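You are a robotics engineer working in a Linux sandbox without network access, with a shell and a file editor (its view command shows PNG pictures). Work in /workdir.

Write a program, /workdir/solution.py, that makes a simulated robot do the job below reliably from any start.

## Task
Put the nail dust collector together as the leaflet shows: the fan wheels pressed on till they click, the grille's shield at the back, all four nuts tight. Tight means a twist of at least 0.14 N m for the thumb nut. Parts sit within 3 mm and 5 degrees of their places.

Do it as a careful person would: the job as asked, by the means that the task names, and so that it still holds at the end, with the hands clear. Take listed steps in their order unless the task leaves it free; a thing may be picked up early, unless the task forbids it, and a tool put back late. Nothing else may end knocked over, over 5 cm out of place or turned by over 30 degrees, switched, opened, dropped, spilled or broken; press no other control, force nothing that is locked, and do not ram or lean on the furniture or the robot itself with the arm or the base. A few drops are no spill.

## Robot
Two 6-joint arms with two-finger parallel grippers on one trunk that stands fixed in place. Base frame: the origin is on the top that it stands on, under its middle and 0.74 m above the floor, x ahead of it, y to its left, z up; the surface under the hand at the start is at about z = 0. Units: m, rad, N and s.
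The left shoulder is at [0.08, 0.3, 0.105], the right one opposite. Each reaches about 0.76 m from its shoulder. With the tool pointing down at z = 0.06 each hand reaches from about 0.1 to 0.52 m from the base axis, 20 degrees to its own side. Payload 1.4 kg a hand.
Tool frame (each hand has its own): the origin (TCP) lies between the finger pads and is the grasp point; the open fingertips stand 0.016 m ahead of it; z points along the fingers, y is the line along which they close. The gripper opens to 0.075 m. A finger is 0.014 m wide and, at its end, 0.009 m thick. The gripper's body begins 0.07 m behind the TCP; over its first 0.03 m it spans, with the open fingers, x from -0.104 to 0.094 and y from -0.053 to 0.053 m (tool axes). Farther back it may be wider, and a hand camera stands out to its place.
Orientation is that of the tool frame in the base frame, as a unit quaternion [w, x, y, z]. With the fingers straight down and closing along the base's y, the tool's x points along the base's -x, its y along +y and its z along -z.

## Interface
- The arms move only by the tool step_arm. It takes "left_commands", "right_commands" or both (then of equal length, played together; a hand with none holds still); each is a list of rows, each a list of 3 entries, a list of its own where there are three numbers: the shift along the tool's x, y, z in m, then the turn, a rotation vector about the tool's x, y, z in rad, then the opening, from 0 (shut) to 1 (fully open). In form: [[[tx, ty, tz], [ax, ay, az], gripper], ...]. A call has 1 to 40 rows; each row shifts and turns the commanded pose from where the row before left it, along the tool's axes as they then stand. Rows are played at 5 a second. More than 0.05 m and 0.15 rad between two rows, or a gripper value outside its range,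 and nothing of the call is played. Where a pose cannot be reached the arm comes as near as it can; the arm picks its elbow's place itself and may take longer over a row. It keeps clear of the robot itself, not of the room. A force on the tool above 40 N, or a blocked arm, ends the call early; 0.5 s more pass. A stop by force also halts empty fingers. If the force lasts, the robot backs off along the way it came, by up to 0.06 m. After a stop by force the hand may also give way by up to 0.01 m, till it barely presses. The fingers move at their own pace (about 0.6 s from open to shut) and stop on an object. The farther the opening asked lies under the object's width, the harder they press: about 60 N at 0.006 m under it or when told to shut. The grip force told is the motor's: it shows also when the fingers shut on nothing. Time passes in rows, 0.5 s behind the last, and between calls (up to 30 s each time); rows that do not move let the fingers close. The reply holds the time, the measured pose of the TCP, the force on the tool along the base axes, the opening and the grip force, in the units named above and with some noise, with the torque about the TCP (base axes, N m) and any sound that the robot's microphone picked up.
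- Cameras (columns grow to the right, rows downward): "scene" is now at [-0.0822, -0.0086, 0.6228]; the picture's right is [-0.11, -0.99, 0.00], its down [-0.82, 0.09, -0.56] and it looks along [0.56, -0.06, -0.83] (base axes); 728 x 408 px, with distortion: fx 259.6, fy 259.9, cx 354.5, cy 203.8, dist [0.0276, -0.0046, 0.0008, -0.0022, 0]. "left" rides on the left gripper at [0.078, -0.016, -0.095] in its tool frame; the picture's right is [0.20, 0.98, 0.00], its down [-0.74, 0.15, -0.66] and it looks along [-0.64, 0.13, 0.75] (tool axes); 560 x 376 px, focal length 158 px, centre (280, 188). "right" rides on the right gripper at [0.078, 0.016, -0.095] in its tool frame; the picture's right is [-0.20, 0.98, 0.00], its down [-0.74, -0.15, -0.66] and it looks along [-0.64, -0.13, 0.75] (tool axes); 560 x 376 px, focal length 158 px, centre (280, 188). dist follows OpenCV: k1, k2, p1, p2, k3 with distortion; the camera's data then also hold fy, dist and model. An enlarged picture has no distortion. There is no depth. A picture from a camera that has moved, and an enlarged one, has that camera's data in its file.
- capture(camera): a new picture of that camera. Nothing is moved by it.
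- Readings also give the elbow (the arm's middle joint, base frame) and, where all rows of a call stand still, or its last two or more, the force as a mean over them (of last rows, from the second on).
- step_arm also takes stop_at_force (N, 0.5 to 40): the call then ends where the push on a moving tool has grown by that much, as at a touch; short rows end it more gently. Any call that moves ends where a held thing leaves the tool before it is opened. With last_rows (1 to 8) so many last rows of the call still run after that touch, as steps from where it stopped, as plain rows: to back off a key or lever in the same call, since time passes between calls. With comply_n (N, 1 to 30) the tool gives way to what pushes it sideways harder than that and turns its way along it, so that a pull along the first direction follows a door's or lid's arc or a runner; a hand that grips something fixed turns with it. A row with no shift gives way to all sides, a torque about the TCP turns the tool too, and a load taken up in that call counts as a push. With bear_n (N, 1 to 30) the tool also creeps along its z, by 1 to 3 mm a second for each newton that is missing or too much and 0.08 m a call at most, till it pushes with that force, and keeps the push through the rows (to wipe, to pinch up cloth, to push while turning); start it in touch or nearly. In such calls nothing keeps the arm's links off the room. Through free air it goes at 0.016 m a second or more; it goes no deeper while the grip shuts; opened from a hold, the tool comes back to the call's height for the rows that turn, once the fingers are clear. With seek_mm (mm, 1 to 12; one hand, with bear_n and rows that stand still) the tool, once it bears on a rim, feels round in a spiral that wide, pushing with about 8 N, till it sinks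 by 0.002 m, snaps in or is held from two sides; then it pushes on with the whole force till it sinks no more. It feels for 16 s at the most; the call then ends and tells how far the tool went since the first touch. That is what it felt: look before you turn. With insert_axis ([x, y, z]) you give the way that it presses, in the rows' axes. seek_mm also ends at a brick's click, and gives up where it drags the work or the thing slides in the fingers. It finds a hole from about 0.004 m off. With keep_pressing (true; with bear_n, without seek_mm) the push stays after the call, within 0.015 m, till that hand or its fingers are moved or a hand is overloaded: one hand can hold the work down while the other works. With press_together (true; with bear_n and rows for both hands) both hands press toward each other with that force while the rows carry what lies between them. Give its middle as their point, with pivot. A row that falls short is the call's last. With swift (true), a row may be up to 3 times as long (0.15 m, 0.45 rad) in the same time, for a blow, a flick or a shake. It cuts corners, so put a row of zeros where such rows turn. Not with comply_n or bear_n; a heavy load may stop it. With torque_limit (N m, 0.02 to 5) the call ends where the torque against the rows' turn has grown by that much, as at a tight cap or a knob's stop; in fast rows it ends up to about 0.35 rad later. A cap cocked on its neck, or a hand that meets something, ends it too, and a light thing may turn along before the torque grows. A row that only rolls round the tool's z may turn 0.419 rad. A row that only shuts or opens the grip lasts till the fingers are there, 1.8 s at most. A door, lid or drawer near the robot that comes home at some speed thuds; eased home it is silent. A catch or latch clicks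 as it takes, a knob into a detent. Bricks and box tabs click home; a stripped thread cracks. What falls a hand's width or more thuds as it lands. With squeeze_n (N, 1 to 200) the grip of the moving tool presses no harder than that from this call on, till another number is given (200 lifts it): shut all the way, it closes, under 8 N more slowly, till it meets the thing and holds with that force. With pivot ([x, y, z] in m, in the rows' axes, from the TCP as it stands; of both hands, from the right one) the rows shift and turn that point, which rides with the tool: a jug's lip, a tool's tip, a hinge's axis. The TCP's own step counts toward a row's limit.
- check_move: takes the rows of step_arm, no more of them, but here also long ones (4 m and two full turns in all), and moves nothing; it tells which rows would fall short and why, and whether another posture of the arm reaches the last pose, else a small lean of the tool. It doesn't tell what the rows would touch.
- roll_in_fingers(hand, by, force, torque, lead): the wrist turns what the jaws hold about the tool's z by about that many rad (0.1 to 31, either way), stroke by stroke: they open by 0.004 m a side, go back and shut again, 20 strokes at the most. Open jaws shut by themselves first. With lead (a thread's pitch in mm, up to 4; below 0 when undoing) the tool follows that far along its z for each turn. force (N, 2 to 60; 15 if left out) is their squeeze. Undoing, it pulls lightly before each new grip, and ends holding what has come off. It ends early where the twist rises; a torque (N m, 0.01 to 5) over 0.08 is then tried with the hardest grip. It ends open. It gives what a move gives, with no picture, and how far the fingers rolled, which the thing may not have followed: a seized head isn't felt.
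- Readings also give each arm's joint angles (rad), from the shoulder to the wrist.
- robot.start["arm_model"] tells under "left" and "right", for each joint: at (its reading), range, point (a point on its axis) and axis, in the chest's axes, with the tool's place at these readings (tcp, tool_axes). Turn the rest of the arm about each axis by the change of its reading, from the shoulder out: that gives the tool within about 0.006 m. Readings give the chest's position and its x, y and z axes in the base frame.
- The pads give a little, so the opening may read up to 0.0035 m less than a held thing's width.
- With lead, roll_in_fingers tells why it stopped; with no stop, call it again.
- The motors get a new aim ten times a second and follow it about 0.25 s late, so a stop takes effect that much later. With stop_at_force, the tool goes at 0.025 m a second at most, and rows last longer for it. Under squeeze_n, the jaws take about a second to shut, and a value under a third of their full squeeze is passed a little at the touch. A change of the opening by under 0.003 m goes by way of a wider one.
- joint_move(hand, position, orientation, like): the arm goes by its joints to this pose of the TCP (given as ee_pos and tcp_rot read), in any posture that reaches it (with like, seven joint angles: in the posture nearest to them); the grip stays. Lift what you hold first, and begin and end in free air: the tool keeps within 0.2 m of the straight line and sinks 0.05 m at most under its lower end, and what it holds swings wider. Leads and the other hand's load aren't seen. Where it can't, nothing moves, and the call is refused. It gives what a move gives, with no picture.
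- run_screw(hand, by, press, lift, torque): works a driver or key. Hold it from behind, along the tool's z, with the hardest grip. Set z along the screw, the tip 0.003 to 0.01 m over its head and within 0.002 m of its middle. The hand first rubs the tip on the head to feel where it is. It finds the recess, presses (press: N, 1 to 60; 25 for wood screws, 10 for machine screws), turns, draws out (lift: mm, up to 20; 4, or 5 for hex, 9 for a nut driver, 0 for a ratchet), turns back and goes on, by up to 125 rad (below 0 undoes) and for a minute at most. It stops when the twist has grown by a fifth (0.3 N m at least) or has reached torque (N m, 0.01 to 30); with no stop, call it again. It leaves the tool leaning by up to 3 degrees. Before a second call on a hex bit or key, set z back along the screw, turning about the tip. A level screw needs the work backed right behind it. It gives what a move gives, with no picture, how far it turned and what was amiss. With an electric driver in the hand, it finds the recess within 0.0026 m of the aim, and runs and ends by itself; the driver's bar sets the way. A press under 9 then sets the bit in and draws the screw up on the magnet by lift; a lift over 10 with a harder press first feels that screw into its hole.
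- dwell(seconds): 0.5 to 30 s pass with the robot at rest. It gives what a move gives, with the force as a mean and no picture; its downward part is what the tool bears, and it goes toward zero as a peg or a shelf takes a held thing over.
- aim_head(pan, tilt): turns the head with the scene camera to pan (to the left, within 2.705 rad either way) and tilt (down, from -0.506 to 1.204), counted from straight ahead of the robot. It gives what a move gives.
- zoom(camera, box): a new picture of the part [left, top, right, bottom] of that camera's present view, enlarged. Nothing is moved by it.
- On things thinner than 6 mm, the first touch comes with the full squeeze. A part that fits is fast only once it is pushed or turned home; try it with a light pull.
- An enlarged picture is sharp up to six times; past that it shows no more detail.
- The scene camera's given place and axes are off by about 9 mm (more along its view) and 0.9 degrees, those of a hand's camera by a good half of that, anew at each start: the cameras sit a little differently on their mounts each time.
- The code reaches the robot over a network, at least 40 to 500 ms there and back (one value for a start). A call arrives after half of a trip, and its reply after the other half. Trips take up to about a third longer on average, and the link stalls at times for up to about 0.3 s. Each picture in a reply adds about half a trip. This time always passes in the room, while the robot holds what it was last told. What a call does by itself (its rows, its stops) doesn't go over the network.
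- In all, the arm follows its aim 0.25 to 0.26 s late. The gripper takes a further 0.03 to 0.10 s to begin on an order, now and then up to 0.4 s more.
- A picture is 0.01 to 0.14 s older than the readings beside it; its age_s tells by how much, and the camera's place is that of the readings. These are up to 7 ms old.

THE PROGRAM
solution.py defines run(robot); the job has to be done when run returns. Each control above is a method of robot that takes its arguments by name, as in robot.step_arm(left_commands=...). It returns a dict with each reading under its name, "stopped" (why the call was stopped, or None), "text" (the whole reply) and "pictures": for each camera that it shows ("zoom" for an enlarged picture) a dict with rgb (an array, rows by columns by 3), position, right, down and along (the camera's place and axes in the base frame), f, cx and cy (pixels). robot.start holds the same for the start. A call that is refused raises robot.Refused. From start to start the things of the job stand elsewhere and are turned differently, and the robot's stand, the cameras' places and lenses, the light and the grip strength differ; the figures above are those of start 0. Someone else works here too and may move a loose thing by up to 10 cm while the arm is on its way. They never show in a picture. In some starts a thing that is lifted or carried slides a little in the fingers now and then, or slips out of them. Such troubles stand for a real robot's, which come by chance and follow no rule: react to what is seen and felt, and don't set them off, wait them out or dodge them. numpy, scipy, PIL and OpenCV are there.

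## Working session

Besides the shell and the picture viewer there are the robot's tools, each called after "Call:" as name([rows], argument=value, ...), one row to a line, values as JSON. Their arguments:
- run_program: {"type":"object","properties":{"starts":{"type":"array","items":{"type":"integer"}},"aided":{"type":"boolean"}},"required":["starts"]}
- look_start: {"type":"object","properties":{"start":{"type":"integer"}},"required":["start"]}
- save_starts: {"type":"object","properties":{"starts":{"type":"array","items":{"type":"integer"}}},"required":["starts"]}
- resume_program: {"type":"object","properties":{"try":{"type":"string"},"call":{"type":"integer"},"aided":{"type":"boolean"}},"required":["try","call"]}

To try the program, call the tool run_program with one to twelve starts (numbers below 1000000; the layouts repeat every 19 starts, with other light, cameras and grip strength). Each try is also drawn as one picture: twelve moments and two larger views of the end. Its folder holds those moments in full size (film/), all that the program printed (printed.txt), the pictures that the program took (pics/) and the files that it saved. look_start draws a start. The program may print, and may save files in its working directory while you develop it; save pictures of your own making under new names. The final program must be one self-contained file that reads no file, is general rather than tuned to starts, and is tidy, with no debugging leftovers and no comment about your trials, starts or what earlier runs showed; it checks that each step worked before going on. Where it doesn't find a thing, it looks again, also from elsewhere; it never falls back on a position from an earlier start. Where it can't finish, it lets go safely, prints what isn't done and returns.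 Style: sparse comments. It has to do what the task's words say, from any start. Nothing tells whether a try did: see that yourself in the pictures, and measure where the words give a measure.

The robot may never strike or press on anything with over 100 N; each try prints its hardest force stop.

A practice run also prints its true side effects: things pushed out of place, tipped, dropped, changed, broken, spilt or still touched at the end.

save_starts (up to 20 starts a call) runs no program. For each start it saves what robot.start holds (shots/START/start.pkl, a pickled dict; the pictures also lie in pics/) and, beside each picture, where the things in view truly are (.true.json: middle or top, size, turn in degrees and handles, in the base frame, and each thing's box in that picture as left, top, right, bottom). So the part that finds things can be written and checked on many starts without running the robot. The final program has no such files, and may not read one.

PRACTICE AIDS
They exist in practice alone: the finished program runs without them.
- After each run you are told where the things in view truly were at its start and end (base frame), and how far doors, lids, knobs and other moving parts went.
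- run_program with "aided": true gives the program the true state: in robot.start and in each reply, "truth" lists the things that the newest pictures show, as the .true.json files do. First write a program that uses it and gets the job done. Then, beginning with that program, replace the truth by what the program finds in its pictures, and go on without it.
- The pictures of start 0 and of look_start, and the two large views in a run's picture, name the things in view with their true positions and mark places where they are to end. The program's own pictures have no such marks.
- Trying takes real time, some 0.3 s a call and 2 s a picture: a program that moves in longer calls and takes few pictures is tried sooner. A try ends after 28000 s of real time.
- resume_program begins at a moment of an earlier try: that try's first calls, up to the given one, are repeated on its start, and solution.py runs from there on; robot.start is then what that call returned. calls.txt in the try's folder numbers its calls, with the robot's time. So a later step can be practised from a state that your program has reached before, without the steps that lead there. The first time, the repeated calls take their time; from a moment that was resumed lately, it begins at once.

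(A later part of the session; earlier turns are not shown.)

Call:
run_program(starts=[45,46,47,48,49,50,51,52,53,54,55,56], aided=true)

```text
start 45: the program ran to its end; ended at 699 s after 346 calls; force stops 0; side effects: none; picture: runs/044_start45/film.png
truly, at the start (base frame, m): dust collector case middle [0.457, -0.222, 0.041], turned 135.0 degrees; fan motor middle [0.353, -0.077, 0.014], turned 26.0 degrees; pleated filter middle [0.55, -0.402, 0.011], turned 95.0 degrees; fan motor middle [0.081, -0.128, 0.014], turned -100.0 degrees; pleated filter middle [0.642, -0.491, 0.011], turned -137.0 degrees; fan guard middle [0.496, -0.557, 0.011], turned 130.0 degrees; top grille middle [0.337, -0.39, 0.014], turned 138.0 degrees; wrist rest middle [0.708, -0.358, 0.018], turned 145.0 degrees; fan wheel middle [0.202, -0.255, 0.008], turned -92.0 degrees; fan wheel middle [0.232, -0.044, 0.008], turned 146.0 degrees; thumb nut middle [0.41, -0.038, 0.008], turned -77.0 degrees; thumb nut middle [0.369, -0.002, 0.008], turned -5.0 degrees; thumb nut middle [0.195, 0.03, 0.008], turned 167.0 degrees; thumb nut middle [0.298, 0.06, 0.008], turned -170.0 degrees; bamboo tray middle [0.252, 0.426, 0.015], turned 45.0 degrees; dust collector leaflet middle [0.255, -0.587, 0.133], turned 138.0 degrees
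truly, at the end (base frame, m): dust collector case middle [0.289, -0.112, 0.041], turned 128.0 degrees; fan motor middle [0.084, 0.113, 0.014], turned 161.0 degrees; pleated filter middle [0.55, -0.402, 0.011], turned 95.0 degrees; fan motor middle [0.081, -0.128, 0.014], turned -100.0 degrees; pleated filter middle [0.642, -0.491, 0.011], turned -137.0 degrees; fan guard middle [0.496, -0.557, 0.011], turned 130.0 degrees; top grille middle [0.337, -0.39, 0.014], turned 138.0 degrees; wrist rest middle [0.708, -0.358, 0.018], turned 145.0 degrees; fan wheel middle [0.293, -0.162, 0.015], turned 36.0 degrees; fan wheel middle [0.179, 0.118, 0.008], turned -170.0 degrees; thumb nut middle [0.41, -0.038, 0.008], turned -77.0 degrees; thumb nut middle [0.369, -0.002, 0.008], turned -5.0 degrees; thumb nut middle [0.195, 0.03, 0.008], turned 167.0 degrees; thumb nut middle [0.298, 0.06, 0.008], turned -170.0 degrees; bamboo tray middle [0.252, 0.426, 0.015], turned 45.0 degrees
Trying again: dropped for a test
Trying again: the fingers missed the wheel
Trying again: the fingers missed the wheel
Trying again: the fingers missed the wheel
Trying again: the fingers missed the wheel
Trying again: the fingers missed the wheel
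Not done: wheel 2, nut 1, wheel 2, nut 1, motor 1, motor 1, nut 1, nut 1, motor 1, motor 1, motor 2, motor 1

start 46: the program ran to its end; ended at 1047 s after 447 calls; force stops 0; side effects: none; picture: runs/044_start46/film.png
truly, at the start (base frame, m): dust collector case middle [0.52, -0.307, 0.041], turned 137.0 degrees; fan motor middle [0.39, -0.166, 0.014], turned -129.0 degrees; pleated filter middle [0.617, -0.463, 0.011], turned 140.0 degrees; fan motor middle [0.462, -0.1, 0.014], turned 123.0 degrees; pleated filter middle [0.699, -0.568, 0.011], turned -93.0 degrees; fan guard middle [0.557, -0.622, 0.011], turned -44.0 degrees; top grille middle [0.362, -0.441, 0.014], turned 138.0 degrees; wrist rest middle [0.729, -0.427, 0.018], turned 134.0 degrees; fan wheel middle [0.211, -0.282, 0.008], turned 163.0 degrees; fan wheel middle [0.213, -0.086, 0.008], turned 33.0 degrees; thumb nut middle [0.301, -0.154, 0.008], turned -52.0 degrees; thumb nut middle [0.376, -0.219, 0.008], turned 123.0 degrees; thumb nut middle [0.344, -0.093, 0.008], turned 76.0 degrees; thumb nut middle [0.302, 0.061, 0.008], turned -175.0 degrees; bamboo tray middle [0.323, 0.356, 0.015], turned 45.0 degrees; dust collector leaflet middle [0.24, -0.62, 0.133], turned 131.0 degrees
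truly, at the end (base frame, m): dust collector case middle [0.26, -0.061, 0.041], turned 140.0 degrees; fan motor middle [0.393, -0.154, 0.014], turned -104.0 degrees; pleated filter middle [0.617, -0.463, 0.011], turned 140.0 degrees; fan motor middle [0.462, -0.1, 0.014], turned 123.0 degrees; pleated filter middle [0.699, -0.568, 0.011], turned -93.0 degrees; fan guard middle [0.557, -0.622, 0.011], turned -44.0 degrees; top grille middle [0.362, -0.441, 0.014], turned 138.0 degrees; wrist rest middle [0.729, -0.427, 0.018], turned 134.0 degrees; fan wheel middle [0.211, -0.282, 0.008], turned 163.0 degrees; fan wheel middle [0.132, 0.141, 0.008], turned -14.0 degrees; thumb nut middle [0.335, -0.272, 0.008], turned 116.0 degrees; thumb nut middle [0.377, -0.22, 0.008], turned 121.0 degrees; thumb nut middle [0.446, -0.151, 0.008], turned 122.0 degrees; thumb nut middle [0.302, 0.061, 0.008], turned -175.0 degrees; bamboo tray middle [0.323, 0.356, 0.015], turned 45.0 degrees
Trying again: dropped for a test
Trying again: dropped for a test
Trying again: dropped for a test
Trying again: there is no room for the motor
Trying again: there is no room for the motor
Trying again: there is no room for the motor
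Trying again: there is no room for the motor
Trying again: there is no room for the motor
Not done: motor 1, nut 1, nut 2, motor 1, filter 2, guard 2, nut 1, motor 1, wheel 2, nut 1

start 47: the program ran to its end; ended at 1257 s after 668 calls; force stops 0; side effects: none; picture: runs/044_start47/film.png
truly, at the start (base frame, m): dust collector case middle [0.46, -0.202, 0.041], turned 135.0 degrees; fan motor middle [0.323, -0.098, 0.014], turned 157.0 degrees; pleated filter middle [0.563, -0.407, 0.011], turned 132.0 degrees; fan motor middle [0.212, 0.036, 0.014], turned -167.0 degrees; pleated filter middle [0.431, -0.486, 0.011], turned -36.0 degrees; fan guard middle [0.555, -0.597, 0.011], turned 112.0 degrees; top grille middle [0.305, -0.361, 0.014], turned 142.0 degrees; wrist rest middle [0.701, -0.38, 0.018], turned -25.0 degrees; fan wheel middle [0.196, -0.152, 0.008], turned 1.0 degrees; fan wheel middle [0.074, -0.113, 0.008], turned -117.0 degrees; thumb nut middle [0.42, -0.042, 0.008], turned 62.0 degrees; thumb nut middle [0.341, -0.022, 0.008], turned 27.0 degrees; thumb nut middle [0.238, -0.017, 0.008], turned -145.0 degrees; thumb nut middle [0.286, 0.021, 0.008], turned 145.0 degrees; bamboo tray middle [0.252, 0.426, 0.015], turned 45.0 degrees; dust collector leaflet middle [0.212, -0.586, 0.133], turned 136.0 degrees
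truly, at the end (base frame, m): dust collector case middle [0.366, -0.126, 0.041], turned 120.0 degrees; fan motor middle [0.169, 0.091, 0.014], turned -157.0 degrees; pleated filter middle [0.563, -0.407, 0.011], turned 132.0 degrees; fan motor middle [0.213, 0.029, 0.014], turned -154.0 degrees; pleated filter middle [0.431, -0.486, 0.011], turned -36.0 degrees; fan guard middle [0.555, -0.597, 0.011], turned 112.0 degrees; top grille middle [0.305, -0.361, 0.014], turned 142.0 degrees; wrist rest middle [0.701, -0.38, 0.018], turned -25.0 degrees; fan wheel middle [0.196, -0.152, 0.008], turned 1.0 degrees; fan wheel middle [0.074, -0.113, 0.008], turned -117.0 degrees; thumb nut middle [0.462, -0.38, 0.008], turned -162.0 degrees; thumb nut middle [0.257, 0.081, 0.008], turned 29.0 degrees; thumb nut middle [0.32, -0.099, 0.018], turned -12.0 degrees; thumb nut middle [0.29, 0.029, 0.008], turned 137.0 degrees; bamboo tray middle [0.252, 0.426, 0.015], turned 45.0 degrees
Trying again: the motor slipped out
Trying again: dropped for a test
Trying again: dropped for a test
Trying again: dropped for a test
Trying again: dropped for a test
Trying again: dropped for a test
Trying again: there is no room for the nut
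Trying again: the fingers missed the nut

start 48: the program ran to its end; ended at 737 s after 354 calls; force stops 0; side effects: none; picture: runs/044_start48/film.png
truly, at the start (base frame, m): dust collector case middle [0.52, -0.291, 0.041], turned 139.0 degrees; fan motor middle [0.377, -0.029, 0.014], turned 145.0 degrees; pleated filter middle [0.606, -0.485, 0.011], turned 137.0 degrees; fan motor middle [0.413, -0.081, 0.014], turned 110.0 degrees; pleated filter middle [0.707, -0.567, 0.011], turned 154.0 degrees; fan guard middle [0.566, -0.709, 0.011], turned 65.0 degrees; top grille middle [0.406, -0.434, 0.014], turned 134.0 degrees; wrist rest middle [0.752, -0.429, 0.018], turned -57.0 degrees; fan wheel middle [0.275, -0.243, 0.008], turned -137.0 degrees; fan wheel middle [0.165, -0.15, 0.008], turned 71.0 degrees; thumb nut middle [0.364, -0.159, 0.008], turned 47.0 degrees; thumb nut middle [0.273, -0.133, 0.008], turned -16.0 degrees; thumb nut middle [0.231, -0.059, 0.008], turned -81.0 degrees; thumb nut middle [0.309, -0.003, 0.008], turned 110.0 degrees; bamboo tray middle [0.323, 0.356, 0.015], turned 45.0 degrees; dust collector leaflet middle [0.279, -0.563, 0.133], turned 135.0 degrees
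truly, at the end (base frame, m): dust collector case middle [0.256, -0.028, 0.041], turned 145.0 degrees; fan motor middle [0.412, -0.13, 0.014], turned 145.0 degrees; pleated filter middle [0.444, -0.221, 0.011], turned 40.0 degrees; fan motor middle [0.414, -0.081, 0.014], turned 110.0 degrees; pleated filter middle [0.707, -0.567, 0.011], turned 154.0 degrees; fan guard middle [0.567, -0.512, 0.011], turned 68.0 degrees; top grille middle [0.406, -0.434, 0.014], turned 134.0 degrees; wrist rest middle [0.752, -0.429, 0.018], turned -57.0 degrees; fan wheel middle [0.275, -0.243, 0.008], turned -137.0 degrees; fan wheel middle [0.165, -0.15, 0.008], turned 71.0 degrees; thumb nut middle [0.364, -0.159, 0.008], turned 47.0 degrees; thumb nut middle [0.383, -0.282, 0.008], turned -103.0 degrees; thumb nut middle [0.473, -0.115, 0.008], turned 155.0 degrees; bamboo tray middle [0.323, 0.356, 0.015], turned 45.0 degrees
Trying again: the nut is not where it was
Trying again: dropped for a test
Trying again: there is no room for the grille
Trying again: there is no room for the grille
Trying again: there is no room for the grille
Trying again: there is no room for the grille
Trying again: there is no room for the grille
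Trying again: there is no room for the grille
Not done: guard 2, motor 2, motor 2, nut 2, nut 1, nut 1, nut 1, nut 2, nut 1, nut 2, nut 1

start 49: the program ran to its end; ended at 1252 s after 634 calls; force stops 0; side effects: none; picture: runs/044_start49/film.png
truly, at the start (base frame, m): dust collector case middle [0.548, -0.313, 0.041], turned -130.0 degrees; fan motor middle [0.24, -0.114, 0.014], turned -11.0 degrees; pleated filter middle [0.621, -0.459, 0.011], turned 145.0 degrees; fan motor middle [0.408, -0.161, 0.014], turned 57.0 degrees; pleated filter middle [0.735, -0.559, 0.011], turned 126.0 degrees; fan guard middle [0.58, -0.663, 0.011], turned -115.0 degrees; top grille middle [0.388, -0.443, 0.014], turned 139.0 degrees; wrist rest middle [0.767, -0.435, 0.018], turned -60.0 degrees; fan wheel middle [0.296, -0.275, 0.008], turned -73.0 degrees; fan wheel middle [0.151, -0.194, 0.008], turned -176.0 degrees; thumb nut middle [0.438, -0.11, 0.008], turned -127.0 degrees; thumb nut middle [0.33, -0.134, 0.008], turned -79.0 degrees; thumb nut middle [0.374, -0.063, 0.008], turned 146.0 degrees; thumb nut middle [0.335, -0.017, 0.008], turned 72.0 degrees; bamboo tray middle [0.323, 0.356, 0.015], turned 45.0 degrees; dust collector leaflet middle [0.223, -0.578, 0.133], turned 126.0 degrees
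truly, at the end (base frame, m): dust collector case middle [0.254, -0.026, 0.041], turned 145.0 degrees; fan motor middle [0.382, -0.22, 0.014], turned -6.0 degrees; pleated filter middle [0.621, -0.459, 0.011], turned 145.0 degrees; fan motor middle [0.408, -0.161, 0.014], turned 57.0 degrees; pleated filter middle [0.735, -0.559, 0.011], turned 126.0 degrees; fan guard middle [0.32, -0.172, 0.063], turned -51.0 degrees; top grille middle [0.313, -0.311, 0.014], turned 120.0 degrees; wrist rest middle [0.767, -0.435, 0.018], turned -60.0 degrees; fan wheel middle [0.263, -0.151, 0.036], turned -25.0 degrees; fan wheel middle [0.151, -0.194, 0.008], turned -176.0 degrees; thumb nut middle [0.438, -0.11, 0.008], turned -127.0 degrees; thumb nut middle [0.414, -0.297, 0.008], turned -50.0 degrees; thumb nut middle [0.471, -0.161, 0.008], turned 145.0 degrees; thumb nut middle [0.444, -0.22, 0.008], turned 72.0 degrees; bamboo tray middle [0.323, 0.356, 0.015], turned 45.0 degrees
Trying again: dropped for a test
Trying again: dropped for a test
Trying again: dropped for a test
Trying again: dropped for a test
Trying again: the fingers missed the nut
Trying again: there is no room for the nut
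Trying again: dropped for a test
Trying again: dropped for a test

start 50: the program ran to its end; ended at 1252 s after 567 calls; force stops 0; side effects: none; picture: runs/044_start50/film.png
truly, at the start (base frame, m): dust collector case middle [0.491, -0.278, 0.041], turned 130.0 degrees; fan motor middle [0.332, -0.036, 0.014], turned -11.0 degrees; pleated filter middle [0.498, -0.528, 0.011], turned -71.0 degrees; fan motor middle [0.563, -0.149, 0.014], turned -74.0 degrees; pleated filter middle [0.672, -0.54, 0.011], turned 147.0 degrees; fan guard middle [0.585, -0.693, 0.011], turned -139.0 degrees; top grille middle [0.366, -0.4, 0.014], turned 137.0 degrees; wrist rest middle [0.702, -0.4, 0.018], turned 136.0 degrees; fan wheel middle [0.214, -0.234, 0.008], turned 28.0 degrees; fan wheel middle [0.09, -0.144, 0.008], turned -34.0 degrees; thumb nut middle [0.295, -0.21, 0.008], turned 33.0 degrees; thumb nut middle [0.34, -0.168, 0.008], turned 171.0 degrees; thumb nut middle [0.395, -0.111, 0.008], turned 31.0 degrees; thumb nut middle [0.232, -0.146, 0.008], turned -137.0 degrees; bamboo tray middle [0.323, 0.356, 0.015], turned 45.0 degrees; dust collector leaflet middle [0.237, -0.573, 0.133], turned 139.0 degrees
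truly, at the end (base frame, m): dust collector case middle [0.265, -0.012, 0.041], turned 145.0 degrees; fan motor middle [0.405, -0.041, 0.014], turned -25.0 degrees; pleated filter middle [0.498, -0.528, 0.011], turned -71.0 degrees; fan motor middle [0.563, -0.149, 0.014], turned -74.0 degrees; pleated filter middle [0.672, -0.54, 0.011], turned 147.0 degrees; fan guard middle [0.585, -0.693, 0.011], turned -139.0 degrees; top grille middle [0.366, -0.4, 0.014], turned 137.0 degrees; wrist rest middle [0.702, -0.4, 0.018], turned 136.0 degrees; fan wheel middle [0.214, -0.234, 0.008], turned 28.0 degrees; fan wheel middle [0.09, -0.144, 0.008], turned -34.0 degrees; thumb nut middle [0.361, -0.152, 0.011], turned -51.0 degrees; thumb nut middle [0.314, -0.165, 0.011], turned -30.0 degrees; thumb nut middle [0.408, -0.102, 0.008], turned 36.0 degrees; bamboo tray middle [0.323, 0.356, 0.015], turned 45.0 degrees
Trying again: dropped for a test
Trying again: the arm was stopped: stopped in row 6 (right hand): the arm was blocked (upper arm on something outside); the commanded pose is now the measured one
Trying again: dropped for a test
Trying again: dropped for a test
Trying again: dropped for a test
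Trying again: the fingers missed the nut
Trying again: there is no room for the nut
Trying again: there is no room for the nut
Trying again: there is no room for the nut
Trying again: there is no room for the nut
Trying again: there is no room for the nut

start 51: the program ran to its end; ended at 763 s after 383 calls; force stops 0; side effects: none; picture: runs/044_start51/film.png
truly, at the start (base frame, m): dust collector case middle [0.518, -0.317, 0.041], turned 136.0 degrees; fan motor middle [0.293, -0.269, 0.014], turned -33.0 degrees; pleated filter middle [0.642, -0.514, 0.011], turned 33.0 degrees; fan motor middle [0.524, -0.134, 0.014], turned 141.0 degrees; pleated filter middle [0.739, -0.58, 0.011], turned -61.0 degrees; fan guard middle [0.556, -0.623, 0.011], turned 155.0 degrees; top grille middle [0.373, -0.44, 0.014], turned 135.0 degrees; wrist rest middle [0.775, -0.434, 0.018], turned 125.0 degrees; fan wheel middle [0.201, -0.287, 0.008], turned 147.0 degrees; fan wheel middle [0.137, -0.182, 0.008], turned 128.0 degrees; thumb nut middle [0.385, -0.19, 0.008], turned 179.0 degrees; thumb nut middle [0.475, -0.16, 0.008], turned -76.0 degrees; thumb nut middle [0.204, -0.102, 0.008], turned 131.0 degrees; thumb nut middle [0.39, -0.054, 0.008], turned 131.0 degrees; bamboo tray middle [0.323, 0.356, 0.015], turned 45.0 degrees; dust collector leaflet middle [0.202, -0.54, 0.133], turned 134.0 degrees
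truly, at the end (base frame, m): dust collector case middle [0.303, -0.061, 0.041], turned 135.0 degrees; fan motor middle [0.294, -0.272, 0.014], turned -29.0 degrees; pleated filter middle [0.642, -0.514, 0.011], turned 33.0 degrees; fan motor middle [0.524, -0.134, 0.014], turned 141.0 degrees; pleated filter middle [0.739, -0.58, 0.011], turned -61.0 degrees; fan guard middle [0.556, -0.623, 0.011], turned 155.0 degrees; top grille middle [0.373, -0.44, 0.014], turned 135.0 degrees; wrist rest middle [0.775, -0.434, 0.018], turned 125.0 degrees; fan wheel middle [0.201, -0.287, 0.008], turned 147.0 degrees; fan wheel middle [0.137, -0.182, 0.008], turned 128.0 degrees; thumb nut middle [0.385, -0.19, 0.008], turned 179.0 degrees; thumb nut middle [0.475, -0.16, 0.008], turned -76.0 degrees; thumb nut middle [0.312, -0.117, 0.018], turned -172.0 degrees; thumb nut middle [0.18, 0.123, 0.008], turned 133.0 degrees; bamboo tray middle [0.323, 0.356, 0.015], turned 45.0 degrees
Trying again: the fingers missed the nut
Trying again: dropped for a test
Trying again: there is no room for the nut
Trying again: the fingers missed the nut
Trying again: there is no room for the nut
Trying again: the fingers missed the nut
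Not done: nut 2, motor 2, nut 1, nut 1, nut 1, nut 1, motor 2, filter 2, filter 2, nut 1, motor 1, nut 1

start 52: the program ran to its end; ended at 773 s after 385 calls; force stops 0; side effects: none; picture: runs/044_start52/film.png
truly, at the start (base frame, m): dust collector case middle [0.469, -0.226, 0.041], turned 133.0 degrees; fan motor middle [0.206, -0.113, 0.014], turned 93.0 degrees; pleated filter middle [0.554, -0.407, 0.011], turned 163.0 degrees; fan motor middle [0.274, -0.181, 0.014], turned -69.0 degrees; pleated filter middle [0.659, -0.499, 0.011], turned -52.0 degrees; fan guard middle [0.532, -0.581, 0.011], turned 120.0 degrees; top grille middle [0.337, -0.4, 0.014], turned 129.0 degrees; wrist rest middle [0.691, -0.36, 0.018], turned 120.0 degrees; fan wheel middle [0.154, -0.18, 0.008], turned 146.0 degrees; fan wheel middle [0.255, 0.022, 0.008], turned 43.0 degrees; thumb nut middle [0.33, -0.114, 0.008], turned 41.0 degrees; thumb nut middle [0.381, -0.099, 0.008], turned -66.0 degrees; thumb nut middle [0.324, -0.05, 0.008], turned -58.0 degrees; thumb nut middle [0.232, 0.133, 0.008], turned -48.0 degrees; bamboo tray middle [0.252, 0.426, 0.015], turned 45.0 degrees; dust collector leaflet middle [0.231, -0.583, 0.133], turned 139.0 degrees
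truly, at the end (base frame, m): dust collector case middle [0.365, -0.124, 0.041], turned 120.0 degrees; fan motor middle [0.269, -0.013, 0.012], turned -35.0 degrees; pleated filter middle [0.554, -0.407, 0.011], turned 163.0 degrees; fan motor middle [0.183, 0.063, 0.014], turned -67.0 degrees; pleated filter middle [0.659, -0.499, 0.011], turned -52.0 degrees; fan guard middle [0.532, -0.581, 0.011], turned 120.0 degrees; top grille middle [0.337, -0.4, 0.014], turned 129.0 degrees; wrist rest middle [0.691, -0.36, 0.018], turned 120.0 degrees; fan wheel middle [0.154, -0.18, 0.008], turned 146.0 degrees; fan wheel middle [0.259, 0.037, 0.008], turned 45.0 degrees; thumb nut middle [0.147, 0.117, 0.008], turned 86.0 degrees; thumb nut middle [0.407, -0.338, 0.008], turned 70.0 degrees; thumb nut middle [0.138, -0.024, 0.008], turned -14.0 degrees; thumb nut middle [0.232, 0.133, 0.008], turned -48.0 degrees; bamboo tray middle [0.252, 0.426, 0.015], turned 45.0 degrees
Trying again: dropped for a test
Trying again: dropped for a test
Trying again: there is no room for the motor
Trying again: there is no room for the motor
Trying again: there is no room for the motor
Trying again: there is no room for the motor
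Trying again: there is no room for the motor
Not done: motor 1, guard 2, nut 2, motor 1, nut 1, motor 1, nut 1, rest 2, nut 1, guard 2, motor 1

start 53: the program ran to its end; ended at 729 s after 466 calls; force stops 0; side effects: none; picture: runs/044_start53/film.png
truly, at the start (base frame, m): dust collector case middle [0.539, -0.298, 0.041], turned 138.0 degrees; fan motor middle [0.334, -0.225, 0.014], turned -37.0 degrees; pleated filter middle [0.687, -0.483, 0.011], turned -48.0 degrees; fan motor middle [0.217, -0.22, 0.014], turned -24.0 degrees; pleated filter middle [0.744, -0.596, 0.011], turned 150.0 degrees; fan guard middle [0.605, -0.701, 0.011], turned 146.0 degrees; top grille middle [0.417, -0.479, 0.014], turned 124.0 degrees; wrist rest middle [0.787, -0.444, 0.018], turned 135.0 degrees; fan wheel middle [0.295, -0.329, 0.008], turned 177.0 degrees; fan wheel middle [0.238, -0.082, 0.008], turned -149.0 degrees; thumb nut middle [0.43, -0.192, 0.008], turned -53.0 degrees; thumb nut middle [0.373, -0.151, 0.008], turned -24.0 degrees; thumb nut middle [0.402, -0.065, 0.008], turned 76.0 degrees; thumb nut middle [0.311, -0.158, 0.008], turned 174.0 degrees; bamboo tray middle [0.323, 0.356, 0.015], turned 45.0 degrees; dust collector leaflet middle [0.296, -0.646, 0.133], turned 135.0 degrees
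truly, at the end (base frame, m): dust collector case middle [0.251, -0.026, 0.041], turned 145.0 degrees; fan motor middle [0.262, -0.061, 0.029], turned 153.0 degrees; pleated filter middle [0.687, -0.483, 0.011], turned -48.0 degrees; fan motor middle [0.217, -0.22, 0.014], turned -24.0 degrees; pleated filter middle [0.744, -0.596, 0.011], turned 150.0 degrees; fan guard middle [0.605, -0.701, 0.011], turned 146.0 degrees; top grille middle [0.417, -0.479, 0.014], turned 124.0 degrees; wrist rest middle [0.787, -0.444, 0.018], turned 135.0 degrees; fan wheel middle [0.337, -0.241, 0.008], turned 173.0 degrees; fan wheel middle [0.453, -0.125, 0.008], turned 169.0 degrees; thumb nut middle [0.43, -0.192, 0.008], turned -53.0 degrees; thumb nut middle [0.373, -0.151, 0.008], turned -24.0 degrees; thumb nut middle [0.402, -0.065, 0.008], turned 76.0 degrees; thumb nut middle [0.304, -0.331, 0.008], turned 157.0 degrees; bamboo tray middle [0.323, 0.356, 0.015], turned 45.0 degrees
Trying again: dropped for a test
Trying again: dropped for a test
Trying again: dropped for a test
Trying again: dropped for a test
Trying again: the fingers missed the wheel
Trying again: the fingers missed the wheel
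Trying again: the fingers missed the wheel
Trying again: the fingers missed the wheel
Trying again: the fingers missed the wheel
Trying again: the fingers missed the wheel
Not done: wheel 1, nut 1, motor 2, nut 1, nut 2, motor 2, nut 1, motor 1

start 54: the program ran to its end; ended at 1251 s after 577 calls; force stops 0; side effects: dc nut0 is still touched; picture: runs/044_start54/film.png
truly, at the start (base frame, m): dust collector case middle [0.538, -0.288, 0.041], turned -138.0 degrees; fan motor middle [0.464, -0.183, 0.014], turned -55.0 degrees; pleated filter middle [0.636, -0.51, 0.011], turned -27.0 degrees; fan motor middle [0.257, -0.109, 0.014], turned -3.0 degrees; pleated filter middle [0.741, -0.655, 0.011], turned -137.0 degrees; fan guard middle [0.516, -0.742, 0.011], turned -83.0 degrees; top grille middle [0.397, -0.466, 0.014], turned 122.0 degrees; wrist rest middle [0.746, -0.404, 0.018], turned 140.0 degrees; fan wheel middle [0.187, -0.298, 0.008], turned 151.0 degrees; fan wheel middle [0.116, -0.185, 0.008], turned -117.0 degrees; thumb nut middle [0.335, -0.12, 0.008], turned 156.0 degrees; thumb nut middle [0.398, -0.119, 0.008], turned 0.0 degrees; thumb nut middle [0.444, -0.058, 0.008], turned -28.0 degrees; thumb nut middle [0.153, -0.112, 0.008], turned -179.0 degrees; bamboo tray middle [0.323, 0.356, 0.015], turned 45.0 degrees; dust collector leaflet middle [0.224, -0.56, 0.133], turned 135.0 degrees
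truly, at the end (base frame, m): dust collector case middle [0.252, -0.029, 0.041], turned 146.0 degrees; fan motor middle [0.464, -0.183, 0.014], turned -55.0 degrees; pleated filter middle [0.636, -0.51, 0.011], turned -27.0 degrees; fan motor middle [0.39, -0.185, 0.014], turned -47.0 degrees; pleated filter middle [0.741, -0.655, 0.011], turned -137.0 degrees; fan guard middle [0.516, -0.742, 0.011], turned -83.0 degrees; top grille middle [0.397, -0.466, 0.014], turned 122.0 degrees; wrist rest middle [0.746, -0.404, 0.018], turned 140.0 degrees; fan wheel middle [0.187, -0.298, 0.008], turned 151.0 degrees; fan wheel middle [0.116, -0.185, 0.008], turned -117.0 degrees; thumb nut middle [0.353, -0.269, 0.037], turned -70.0 degrees; thumb nut middle [0.395, -0.124, 0.008], turned -1.0 degrees; thumb nut middle [0.444, -0.058, 0.008], turned -28.0 degrees; thumb nut middle [0.414, -0.287, 0.008], turned -44.0 degrees; bamboo tray middle [0.323, 0.356, 0.015], turned 45.0 degrees; dust collector leaflet middle [0.224, -0.56, 0.133], turned 135.0 degrees
Trying again: dropped for a test
Trying again: a fallen part cannot be stood up
Trying again: dropped for a test

start 55: the program ran to its end; ended at 921 s after 364 calls; force stops 0; side effects: none; picture: runs/044_start55/film.png
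truly, at the start (base frame, m): dust collector case middle [0.555, -0.28, 0.041], turned -44.0 degrees; fan motor middle [0.347, -0.239, 0.014], turned -19.0 degrees; pleated filter middle [0.611, -0.485, 0.011], turned 144.0 degrees; fan motor middle [0.264, 0.062, 0.014], turned -173.0 degrees; pleated filter middle [0.722, -0.597, 0.011], turned -37.0 degrees; fan guard middle [0.584, -0.678, 0.011], turned 137.0 degrees; top grille middle [0.399, -0.463, 0.014], turned 134.0 degrees; wrist rest middle [0.723, -0.44, 0.018], turned 140.0 degrees; fan wheel middle [0.247, -0.321, 0.008], turned 160.0 degrees; fan wheel middle [0.182, -0.206, 0.008], turned 158.0 degrees; thumb nut middle [0.433, -0.179, 0.008], turned 4.0 degrees; thumb nut middle [0.356, -0.095, 0.008], turned 30.0 degrees; thumb nut middle [0.405, -0.132, 0.008], turned 144.0 degrees; thumb nut middle [0.366, -0.024, 0.008], turned 82.0 degrees; bamboo tray middle [0.323, 0.356, 0.015], turned 45.0 degrees; dust collector leaflet middle [0.205, -0.556, 0.133], turned 125.0 degrees
truly, at the end (base frame, m): dust collector case middle [0.517, -0.233, 0.048], turned -42.0 degrees; fan motor middle [0.347, -0.239, 0.014], turned -19.0 degrees; pleated filter middle [0.611, -0.485, 0.011], turned 144.0 degrees; fan motor middle [0.321, 0.038, 0.014], turned -173.0 degrees; pleated filter middle [0.722, -0.597, 0.011], turned -37.0 degrees; fan guard middle [0.584, -0.678, 0.011], turned 137.0 degrees; top grille middle [0.399, -0.463, 0.014], turned 134.0 degrees; wrist rest middle [0.723, -0.44, 0.018], turned 140.0 degrees; fan wheel middle [0.247, -0.321, 0.008], turned 160.0 degrees; fan wheel middle [0.429, -0.342, 0.008], turned 116.0 degrees; thumb nut middle [0.43, -0.175, 0.009], turned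 3.0 degrees; thumb nut middle [0.334, -0.301, 0.008], turned -15.0 degrees; thumb nut middle [0.405, -0.132, 0.008], turned 144.0 degrees; thumb nut middle [0.366, -0.024, 0.008], turned 82.0 degrees; bamboo tray middle [0.323, 0.356, 0.015], turned 45.0 degrees
Trying again: the case slipped out
Trying again: the case is not where it was
Trying again: the case is not where it was
Trying again: the case is not where it was
Trying again: the case is not where it was
Trying again: the case is not where it was
Not done: nut 1, motor 2, nut 2, wheel 2, filter 2, wheel 2, nut 1, motor 1, nut 1, nut 1, motor 1, motor 1

start 56: the program ran to its end; ended at 985 s after 446 calls; force stops 0; side effects: none; picture: runs/044_start56/film.png
truly, at the start (base frame, m): dust collector case middle [0.475, -0.272, 0.041], turned 136.0 degrees; fan motor middle [0.233, -0.043, 0.014], turned -86.0 degrees; pleated filter middle [0.604, -0.419, 0.011], turned -92.0 degrees; fan motor middle [0.343, -0.08, 0.014], turned -175.0 degrees; pleated filter middle [0.715, -0.522, 0.011], turned 147.0 degrees; fan guard middle [0.555, -0.591, 0.011], turned 134.0 degrees; top grille middle [0.363, -0.386, 0.014], turned 135.0 degrees; wrist rest middle [0.738, -0.402, 0.018], turned 133.0 degrees; fan wheel middle [0.244, -0.233, 0.008], turned 164.0 degrees; fan wheel middle [0.146, -0.16, 0.008], turned 115.0 degrees; thumb nut middle [0.435, -0.096, 0.008], turned -134.0 degrees; thumb nut middle [0.377, -0.14, 0.008], turned 65.0 degrees; thumb nut middle [0.395, -0.052, 0.008], turned -142.0 degrees; thumb nut middle [0.105, -0.063, 0.008], turned 100.0 degrees; bamboo tray middle [0.288, 0.391, 0.015], turned 45.0 degrees; dust collector leaflet middle [0.294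, -0.578, 0.133], turned 140.0 degrees
truly, at the end (base frame, m): dust collector case middle [0.25, -0.03, 0.041], turned 145.0 degrees; fan motor middle [0.111, 0.1, 0.014], turned -41.0 degrees; pleated filter middle [0.604, -0.428, 0.011], turned -92.0 degrees; fan motor middle [0.484, -0.108, 0.014], turned -175.0 degrees; pleated filter middle [0.715, -0.522, 0.011], turned 147.0 degrees; fan guard middle [0.555, -0.591, 0.011], turned 134.0 degrees; top grille middle [0.363, -0.386, 0.014], turned 135.0 degrees; wrist rest middle [0.738, -0.402, 0.018], turned 133.0 degrees; fan wheel middle [0.244, -0.233, 0.008], turned 164.0 degrees; fan wheel middle [0.146, -0.16, 0.008], turned 115.0 degrees; thumb nut middle [0.435, -0.096, 0.008], turned -134.0 degrees; thumb nut middle [0.377, -0.14, 0.008], turned 65.0 degrees; thumb nut middle [0.503, -0.463, 0.008], turned 83.0 degrees; bamboo tray middle [0.288, 0.391, 0.015], turned 45.0 degrees
Trying again: dropped for a test
Trying again: there is no room for the nut
Trying again: the fingers missed the nut
Trying again: there is no room for the nut
Trying again: there is no room for the nut
Trying again: the fingers missed the nut
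Not done: nut 2, nut 1, nut 2, nut 1, filter 2, motor 2, nut 2, nut 2, rest 2, nut 1, motor 2, nut 1
```

```bash
cd /workdir; cp -al runs/044_* keep/ 2>/dev/null; cp -r src bak/src_044; for s in 45 46 47 48 49 50; do echo "== $s"; grep -hE "DROP|RESULT|TROUBLE|examine|FULL|search |stow|thud" runs/044_start$s/log.txt | cut -c1-150 | awk '!/examine/ || (++n%2==0)' | head -42; done
```

```text
== 45
45 76s stow wheel 3.3 [227.3 -47.9] [173.  114.9] 
58 98s stow wheel 3.2 [167.7 -40.2] [173.  114.9] 
77 127s stow motor 5.8 [345.9 -78.7] [ 76.6 109.7] 
167 283s DROP wheel 1 [-20.1   8.  151.6] [ 292.9 -135.9  151.6] lean 18 
168 284s HEARD heard: thud 
170 286s TROUBLE dropped for a test 
191 321s examine wheel 0.62 [ 293.7 -134.6   64.8] [ 285.4 -160.9   50.1] 2 #20
192 321s stow wheel 2.1 [ 285.4 -160.9] [ 407.8 -260.8] 
197 349s stow wheel 2.2 [ 287.6 -173.6] [ 407.8 -260.8] 
205 364s TROUBLE the fingers missed the wheel 
226 402s examine wheel 0.57 [ 289.3 -173.9   49.7] [ 283.6 -163.2   46.9] 2 #25
227 402s stow wheel 2.0 [ 283.6 -163.2] [ 407.8 -260.8] 
232 432s stow wheel 2.1 [ 289.  -173.1] [ 407.8 -260.8] 
237 442s stow wheel 1.9 [ 286.1 -159.9] [ 407.8 -260.8] 
242 450s stow wheel 1.9 [ 283.4 -170.1] [ 407.8 -260.8] 
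250 466s TROUBLE the fingers missed the wheel 
271 504s examine wheel 0.61 [ 281.9 -167.4   49.6] [ 285.3 -164.5   48.4] 3 #32
272 504s stow wheel 2.1 [ 285.3 -164.5] [ 407.8 -260.8] 
280 541s TROUBLE the fingers missed the wheel 
301 579s examine wheel 0.54 [ 284.2 -161.7   50.8] [ 285.8 -162.4   50.9] 13 #36
302 579s stow wheel 2.1 [ 285.8 -162.4] [ 407.8 -260.8] 
310 615s TROUBLE the fingers missed the wheel 
331 651s examine wheel 0.59 [ 283.1 -168.2   46.1] [ 283.3 -171.4   47.1] 3 #40
332 651s stow wheel 2.2 [ 283.3 -171.4] [ 407.8 -260.8] 
340 687s TROUBLE the fingers missed the wheel 
== 46
45 80s stow wheel 4.2 [216.2 -82.6] [137.3 143.3] 
63 124s stow nut 2.9 [ 301.5 -151.9] [ 329.5 -283.4] 
80 151s stow nut 3.0 [345.1 -91.6] [ 443.8 -155.7] 
163 309s DROP nut 0 [-150.8   75.2   74.5] [ 329.  -215.8   74.5] lean 40 
166 314s TROUBLE dropped for a test 
187 355s examine nut 0.77 [ 325.3 -217.9    0. ] [ 330.9 -216.     3.1] 38 #20
188 355s stow nut 10.7 [ 330.9 -216. ] [ 327.6 -264.3] 
213 414s examine nut 0.69 [ 328.2 -262.3    0. ] [ 334.4 -263.4    1. ] 0 #23
213 414s RESULT nut 0 missing 0 [array([ 444.7, -152.6]), array([ 374.7, -219.3]), array([ 334.4, -263.4]), array([306.8,  61. ])] 
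238 489s DROP nut 0 [-132.2   59.   105.6] [ 325.3 -191.4  105.6] lean 55 
241 493s TROUBLE dropped for a test 
262 536s examine nut 0 [ 324.7 -192.8    0. ] [ 324.7 -192.8    0. ] 0 #29
266 541s search nut [ 324.7 -192.8] [] [(0.52, 374.0, -201.0, 16.0), (0.39, 454.0, -112.0, 21.0)] #30
274 552s examine nut 0.46 [ 373.7 -201.    16.1] [ 381.7 -209.8   10.7] 89 #32
282 592s examine nut 0.5 [ 381.7 -201.5    2.5] [ 380.6 -210.3   10.6] 90 #34
283 592s stow nut 14.9 [ 380.6 -210.3] [ 327.6 -264.3] 
308 657s examine nut 0.72 [ 329.4 -264.7    0. ] [ 333.8 -271.9    0.8] 0 #37
308 657s RESULT nut 0 missing 0 [array([ 444.7, -152.6]), array([306. ,  60.8]), array([ 374.5, -220.3]), array([ 333.8, -271.9])] 
333 730s DROP motor 0 [-119.5    0.   109.3] [ 354.  -138.3  109.3] lean 64 
336 734s TROUBLE dropped for a test 
357 777s examine motor 0.83 [ 400.2 -157.5    0. ] [ 397.  -154.9   21.2] 173 #43
357 777s TROUBLE there is no room for the motor 
378 847s examine motor 0.81 [ 401.  -157.7    0. ] [ 395.6 -151.9   20.5] 177 #46
378 847s TROUBLE there is no room for the motor 
399 909s examine motor 0.76 [ 401.1 -157.8    0. ] [ 395.2 -158.2   21.6] 176 #49
399 909s TROUBLE there is no room for the motor 
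420 968s examine motor 0.85 [ 400.1 -157.5    0. ] [ 397.1 -156.9   21.9] 176 #52
420 968s TROUBLE there is no room for the motor 
441 1023s examine motor 0.72 [ 400.2 -157.5    0. ] [ 394.5 -158.2   22. ] 175 #55
441 1023s TROUBLE there is no room for the motor 
== 47
45 63s stow motor 3.3 [323.3 -96.9] [171.2  94.6] 
54 89s TROUBLE the motor slipped out 
100 160s examine motor 0.84 [317.  -94.5   0. ] [318.7 -95.1  -1. ] 1 #14
101 160s stow motor 3.3 [318.7 -95.1] [171.2  94.6] 
118 198s stow nut 3.2 [343.1 -21.4] [262.   79.6] 
136 218s stow nut 4.5 [422.8 -42.2] [ 461.6 -382.3] 
216 347s DROP motor 0 [195.3  45.3  34.3] [232.2  20.7  34.3] lean 1 
219 351s TROUBLE dropped for a test 
240 386s examine motor 0.82 [232.7   3.9   0. ] [236.4   4.9   0.3] 2 #28
240 386s RESULT motor 0 missing 0 [array([170.1,  94.1]), array([236.4,   4.9])] 
265 452s DROP nut 0 [139.6  41.9  91.5] [262.7 -26.   91.5] lean 35 
266 453s HEARD heard: thud 
268 455s TROUBLE dropped for a test 
289 492s examine nut 0.49 [250.7 -14.3   0. ] [258.4 -20.3  10.6] 88 #34
290 492s stow nut 15.2 [258.4 -20.3] [195.1 -43.4] 
314 550s examine nut 0.72 [194.6 -39.5   0. ] [182.3 -52.2   8.9] 38 #37
319 550s stow nut 2.3 [182.3 -52.2] [192.7 -64.9] 
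344 612s examine nut 0.75 [192.2 -63.4  -0. ] [189.4 -62.2   3.9] 1 #40
344 612s RESULT nut 0 missing 0 [array([ 458.2, -380.8]), array([259.8,  81.6]), array([288.4,  20.9]), array([189.4, -62.2])] 
370 678s DROP motor 0 [153.7  50.8 105.2] [248.  -18.2 105.2] lean 59 
371 679s HEARD heard: thud 
373 681s TROUBLE dropped for a test 
394 721s examine motor 0.64 [247.7 -19.2   0. ] [272.7  -2.   13.8] 89 #46
395 721s stow motor 13.5 [272.7  -2. ] [201.6  20.1] 
419 764s examine motor 0.8 [201.9  24.5   0. ] [192.4   6.3  -0.6] 2 #49
419 764s RESULT motor 0 missing 0 [array([170.1,  94.1]), array([192.4,   6.3])] 
445 834s DROP motor 0 [200.7  68.   73. ] [209.8  14.2  73. ] lean 57 
448 837s TROUBLE dropped for a test 
469 872s examine motor 0.83 [214.5  29.5   0. ] [217.8  31.8   0.4] 1 #55
469 872s RESULT motor 0 missing 0 [array([170.1,  94.1]), array([217.8,  31.8])] 
491 928s DROP nut 1 [ 68.   54.6 108.7] [287.1 -94.5 108.7] lean 9 
494 931s TROUBLE dropped for a test 
515 960s examine nut 0.41 [287.1 -95.   41.4] [ 315.5 -101.8   17.5] 44 #61
515 960s TROUBLE there is no room for the nut 
536 1000s examine nut 0.32 [316.5 -96.2  15.2] [ 312.7 -102.5   28.5] 80 #64
540 1016s search nut [316.5 -96.2] [] [(0.3, 405.0, -187.0, 58.0), (0.19, 405.0, -189.0, 41.0)] #65
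548 1022s examine nut 0.33 [ 404.9 -187.2   58. ] [ 394.4 -190.8   73.5] 110 #67
552 1042s search nut [ 174.6 -335.5] [] [] #68
556 1046s search nut [ 514.7 -158.4] [] [(0.33, 414.0, -188.0, 65.0)] #69
560 1052s search nut [  54.2 -100.1] [] [(0.22, 209.0, -133.0, 16.0), (0.21, 154.0, -150.0, 6.0)] #70
564 1056s search nut [190.4  35.5] [] [(0.21, 154.0, -150.0, 6.0), (0.27, 172.0, 89.0, 27.0)] #71
568 1059s search nut [ 323.3 -156.2] [] [(0.41, 344.0, -216.0, 64.0), (0.22, 407.0, -191.0, 55.0)] #72
== 48
45 82s stow motor 3.6 [373.2 -28.2] [ 411.2 -130.4] 
62 123s stow nut 2.7 [ 270.3 -132.2] [ 309.7 -313.1] 
79 147s stow nut 3.7 [229.  -57.9] [ 360.7 -224.8] 
96 172s stow nut 4.1 [306.3  -2.5] [ 471.4 -117.8] 
167 315s TROUBLE the nut is not where it was 
192 366s DROP nut 1 [-109.5    1.3  108.9] [343.6 -93.8 108.9] lean 3 
195 371s TROUBLE dropped for a test 
216 409s examine nut 0.66 [344.4 -93.9  64.8] [ 331.7 -151.1    1.1] 2 #24
216 409s RESULT nut 1 missing 0 [array([ 379.3, -283.2]), array([ 470.1, -116.4]), array([ 361.5, -159.9]), array([ 331.7, -151.1])] 
247 502s stow filter 2.8 [ 514.4 -382.9] [ 441.9 -221.1] 
273 549s TROUBLE there is no room for the grille 
296 603s TROUBLE there is no room for the grille 
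309 624s TROUBLE there is no room for the grille 
322 651s TROUBLE there is no room for the grille 
335 681s TROUBLE there is no room for the grille 
348 710s TROUBLE there is no room for the grille 
== 49
45 71s stow motor 2.3 [ 236.8 -114.7] [ 383.2 -233.3] 
51 94s stow motor 2.1 [ 254.3 -184.8] [ 383.2 -233.3] 
68 116s stow nut 3.1 [ 327.2 -134.6] [ 370.  -300.9] 
85 136s stow nut 2.7 [332.1 -17.3] [ 441.9 -221.1] 
102 157s stow nut 3.2 [370.7 -63.8] [ 467.8 -163.6] 
183 303s DROP wheel 0 [-144.6  118.7   72.6] [ 303.4 -208.7   72.6] lean 7 
186 306s TROUBLE dropped for a test 
199 317s RESULT wheel 0 missing 0 [array([ 148.4, -195. ]), array([ 295.6, -214.4])] 
221 366s DROP wheel 1 [-93.   68.8 109.5] [ 290.1 -138.   109.5] lean 9 
224 370s TROUBLE dropped for a test 
245 405s examine wheel 0.17 [ 290.  -137.1   64.8] [ 270.  -139.9   36.9] 55 #27
249 419s search wheel [ 290.  -137.1] [] [(0.16, 257.0, -142.0, 73.0)] #28
257 426s examine wheel 0.22 [ 256.8 -141.6   72.5] [ 268.9 -146.9   35.9] 51 #30
261 450s search wheel [ 174.6 -335.5] [] [] #31
265 455s search wheel [403.9 -20.6] [] [] #32
269 460s search wheel [  54.2 -100.1] [] [] #33
273 465s search wheel [190.4  35.5] [] [] #34
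277 469s search wheel [ 323.3 -156.2] [] [(0.39, 276.0, -160.0, 65.0)] #35
281 474s search wheel [ 336.3 -416.8] [] [(0.39, 276.0, -160.0, 65.0)] #36
285 478s search wheel [ 560. -300.] [] [(0.39, 276.0, -160.0, 65.0)] #37
289 482s search wheel [ 623.6 -505.7] [] [(0.39, 276.0, -160.0, 65.0)] #38
293 490s search wheel [254.1 -28.2] [] [(0.39, 276.0, -160.0, 65.0)] #39
301 497s examine wheel 0.21 [ 275.9 -160.1   64.8] [ 269.5 -147.4   36.4] 54 #41
301 497s FULL SEARCH False 
301 497s RESULT wheel 1 missing 1 [array([ 148.6, -195.2])] 
324 560s DROP motor 0 [-188.7   72.7   45.4] [ 365.8 -196.7   45.4] lean 1 
327 564s TROUBLE dropped for a test 
348 603s examine motor 0.81 [ 378.3 -220.9    0. ] [ 380.1 -220.8   -3.8] 0 #47
348 603s RESULT motor 0 missing 0 [array([ 380.1, -220.8]), array([ 404.8, -162.9])] 
371 671s DROP nut 1 [-98.4  65.9  97.7] [ 296.1 -138.8   97.7] lean 1 
372 672s HEARD heard: thud 
374 674s TROUBLE dropped for a test 
395 713s examine nut 0.49 [ 368.4 -140.4    0. ] [ 370.2 -141.2   19.5] 179 #53
396 713s stow nut 24.4 [ 370.2 -141.2] [ 409.4 -279.9] 
404 753s TROUBLE the fingers missed the nut 
425 794s examine nut 0.49 [ 373.2 -146.5    3.8] [ 357.2 -105.2   18.5] 177 #57
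425 794s TROUBLE there is no room for the nut 
446 863s examine nut 0.36 [ 306.6 -166.8    0. ] [ 265.7 -161.4   64.1] 51 #60
450 883s search nut [ 306.6 -166.8] [(np.float64(0.43), 355.0, -104.0)] [(0.69, 353.0, -103.0, -1.0), (0.27, 280.0, -163.0, -1.0)] #61
450 883s RESULT nut 1 missing 0 [array([ 441.6, -221.6]), array([ 468. , -162.4]), array([ 435.6, -111.9]), array([ 355.4, -103.5])] 
475 925s DROP nut 0 [-132.   -10.9   88.5] [368.  -95.7  88.5] lean 34 
478 928s TROUBLE dropped for a test 
== 50
45 76s stow motor 4.2 [327.5 -36.9] [437.1 -93.4] 
126 234s DROP nut 0 [-132.5  124.5   61.8] [ 302.5 -193.2   61.8] lean 37 
129 238s TROUBLE dropped for a test 
150 276s examine nut 0.61 [ 293.7 -248.     0. ] [ 304.3 -244.6   10.9] 90 #18
151 276s stow nut 10.7 [ 304.3 -244.6] [ 319.9 -226.8] 
176 339s examine nut 0.66 [ 321.4 -226.3    0. ] [ 325.1 -232.7    1.7] 1 #21
176 339s RESULT nut 0 missing 0 [array([ 393.4, -113.9]), array([ 230.5, -148.1]), array([ 338.4, -170.1]), array([ 325.1, -232.7])] 
201 411s TROUBLE the arm was stopped: stopped in row 6 (right hand): the arm was blocked (upper arm on something outside); the commanded pose is now t
238 472s DROP nut 0 [-17.3  96.9 103.2] [ 224.1 -104.3  103.2] lean 49 
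241 475s TROUBLE dropped for a test 
262 521s examine nut 0 [ 222.2 -104.7    0. ] [ 222.2 -104.7    0. ] 0 #30
266 529s search nut [ 222.2 -104.7] [] [(0.31, 284.0, -103.0, 65.0), (0.29, 231.0, -243.0, 16.0)] #31
274 540s examine nut 0.37 [ 283.6 -102.8   64.6] [283.8 -58.9  20. ] 83 #33
282 566s examine nut 0.32 [ 230.9 -243.2   15.9] [ 240.5 -232.4    7.4] 67 #35
286 585s search nut [ 174.6 -335.5] [] [] #36
290 591s search nut [415.4  -7. ] [(np.float64(0.17), 327.0, -49.0)] [(0.44, 331.0, -60.0, 64.0)] #37
290 591s FULL SEARCH True 
290 591s RESULT nut 0 missing 0 [array([ 393.4, -113.9]), array([ 324.1, -231.8]), array([ 338.4, -170.1]), array([326.6, -48.6])] 
312 634s DROP motor 0 [-151.3  -24.9   70.7] [403.7 -81.8  70.7] lean 3 
315 638s TROUBLE dropped for a test 
336 676s examine motor 0.86 [400.7 -83.4   0. ] [405.9 -42.8  -2.6] 1 #43
336 676s RESULT motor 0 missing 0 [array([ 561. , -152.5]), array([405.9, -42.8])] 
361 744s DROP nut 0 [-128.9   70.3   93.1] [ 330.6 -146.8   93.1] lean 62 
364 748s TROUBLE dropped for a test 
385 784s examine nut 0.69 [ 406.4 -104.7    0. ] [ 406.5 -103.4    1.4] 1 #49
393 823s examine nut 0.34 [ 328.8 -147.1    0. ] [ 354.  -149.6   16.8] 130 #51
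397 857s search nut [ 328.8 -147.1] [(np.float64(0.35), 358.0, -156.0)] [(0.51, 354.0, -161.0, 16.0), (0.37, 328.0, -66.0, 65.0)] #52
397 857s RESULT nut 0 missing 0 [array([ 406.5, -103.4]), array([ 338.8, -170.2]), array([ 358.1, -156.2])] 
429 921s TROUBLE the fingers missed the nut 
450 960s examine nut 0.39 [ 304.5 -164.7    0. ] [ 308.9 -176.3   18.4] 88 #61
454 976s search nut [ 304.5 -164.7] [] [(0.41, 399.0, -54.0, 21.0), (0.35, 323.0, -72.0, 65.0)] #62
462 984s examine nut 0 [398.8 -54.4  21.1] [398.8 -54.4  21.1] 0 #64
470 992s examine nut 0 [322.8 -71.6  64.5] [322.8 -71.6  64.5] 0 #66
478 1000s examine nut 0.63 [ 321.4 -169.8    0. ] [ 318.4 -160.8   11.3] 89 #68
478 1000s TROUBLE there is no room for the nut 
499 1050s examine nut 0.72 [ 304.5 -164.7    0. ] [ 316.1 -160.1   13.1] 90 #71
499 1050s TROUBLE there is no room for the nut 
520 1105s examine nut 0.69 [ 304.4 -164.7    0. ] [ 318.2 -161.5   11.8] 90 #74
520 1105s TROUBLE there is no room for the nut 
541 1165s examine nut 0.7 [ 304.3 -164.9    0. ] [ 316.8 -160.3   11.3] 90 #77
541 1165s TROUBLE there is no room for the nut 
562 1222s examine nut 0.78 [ 304.4 -164.7    0. ] [ 317.4 -161.4   14. ] 90 #80
```

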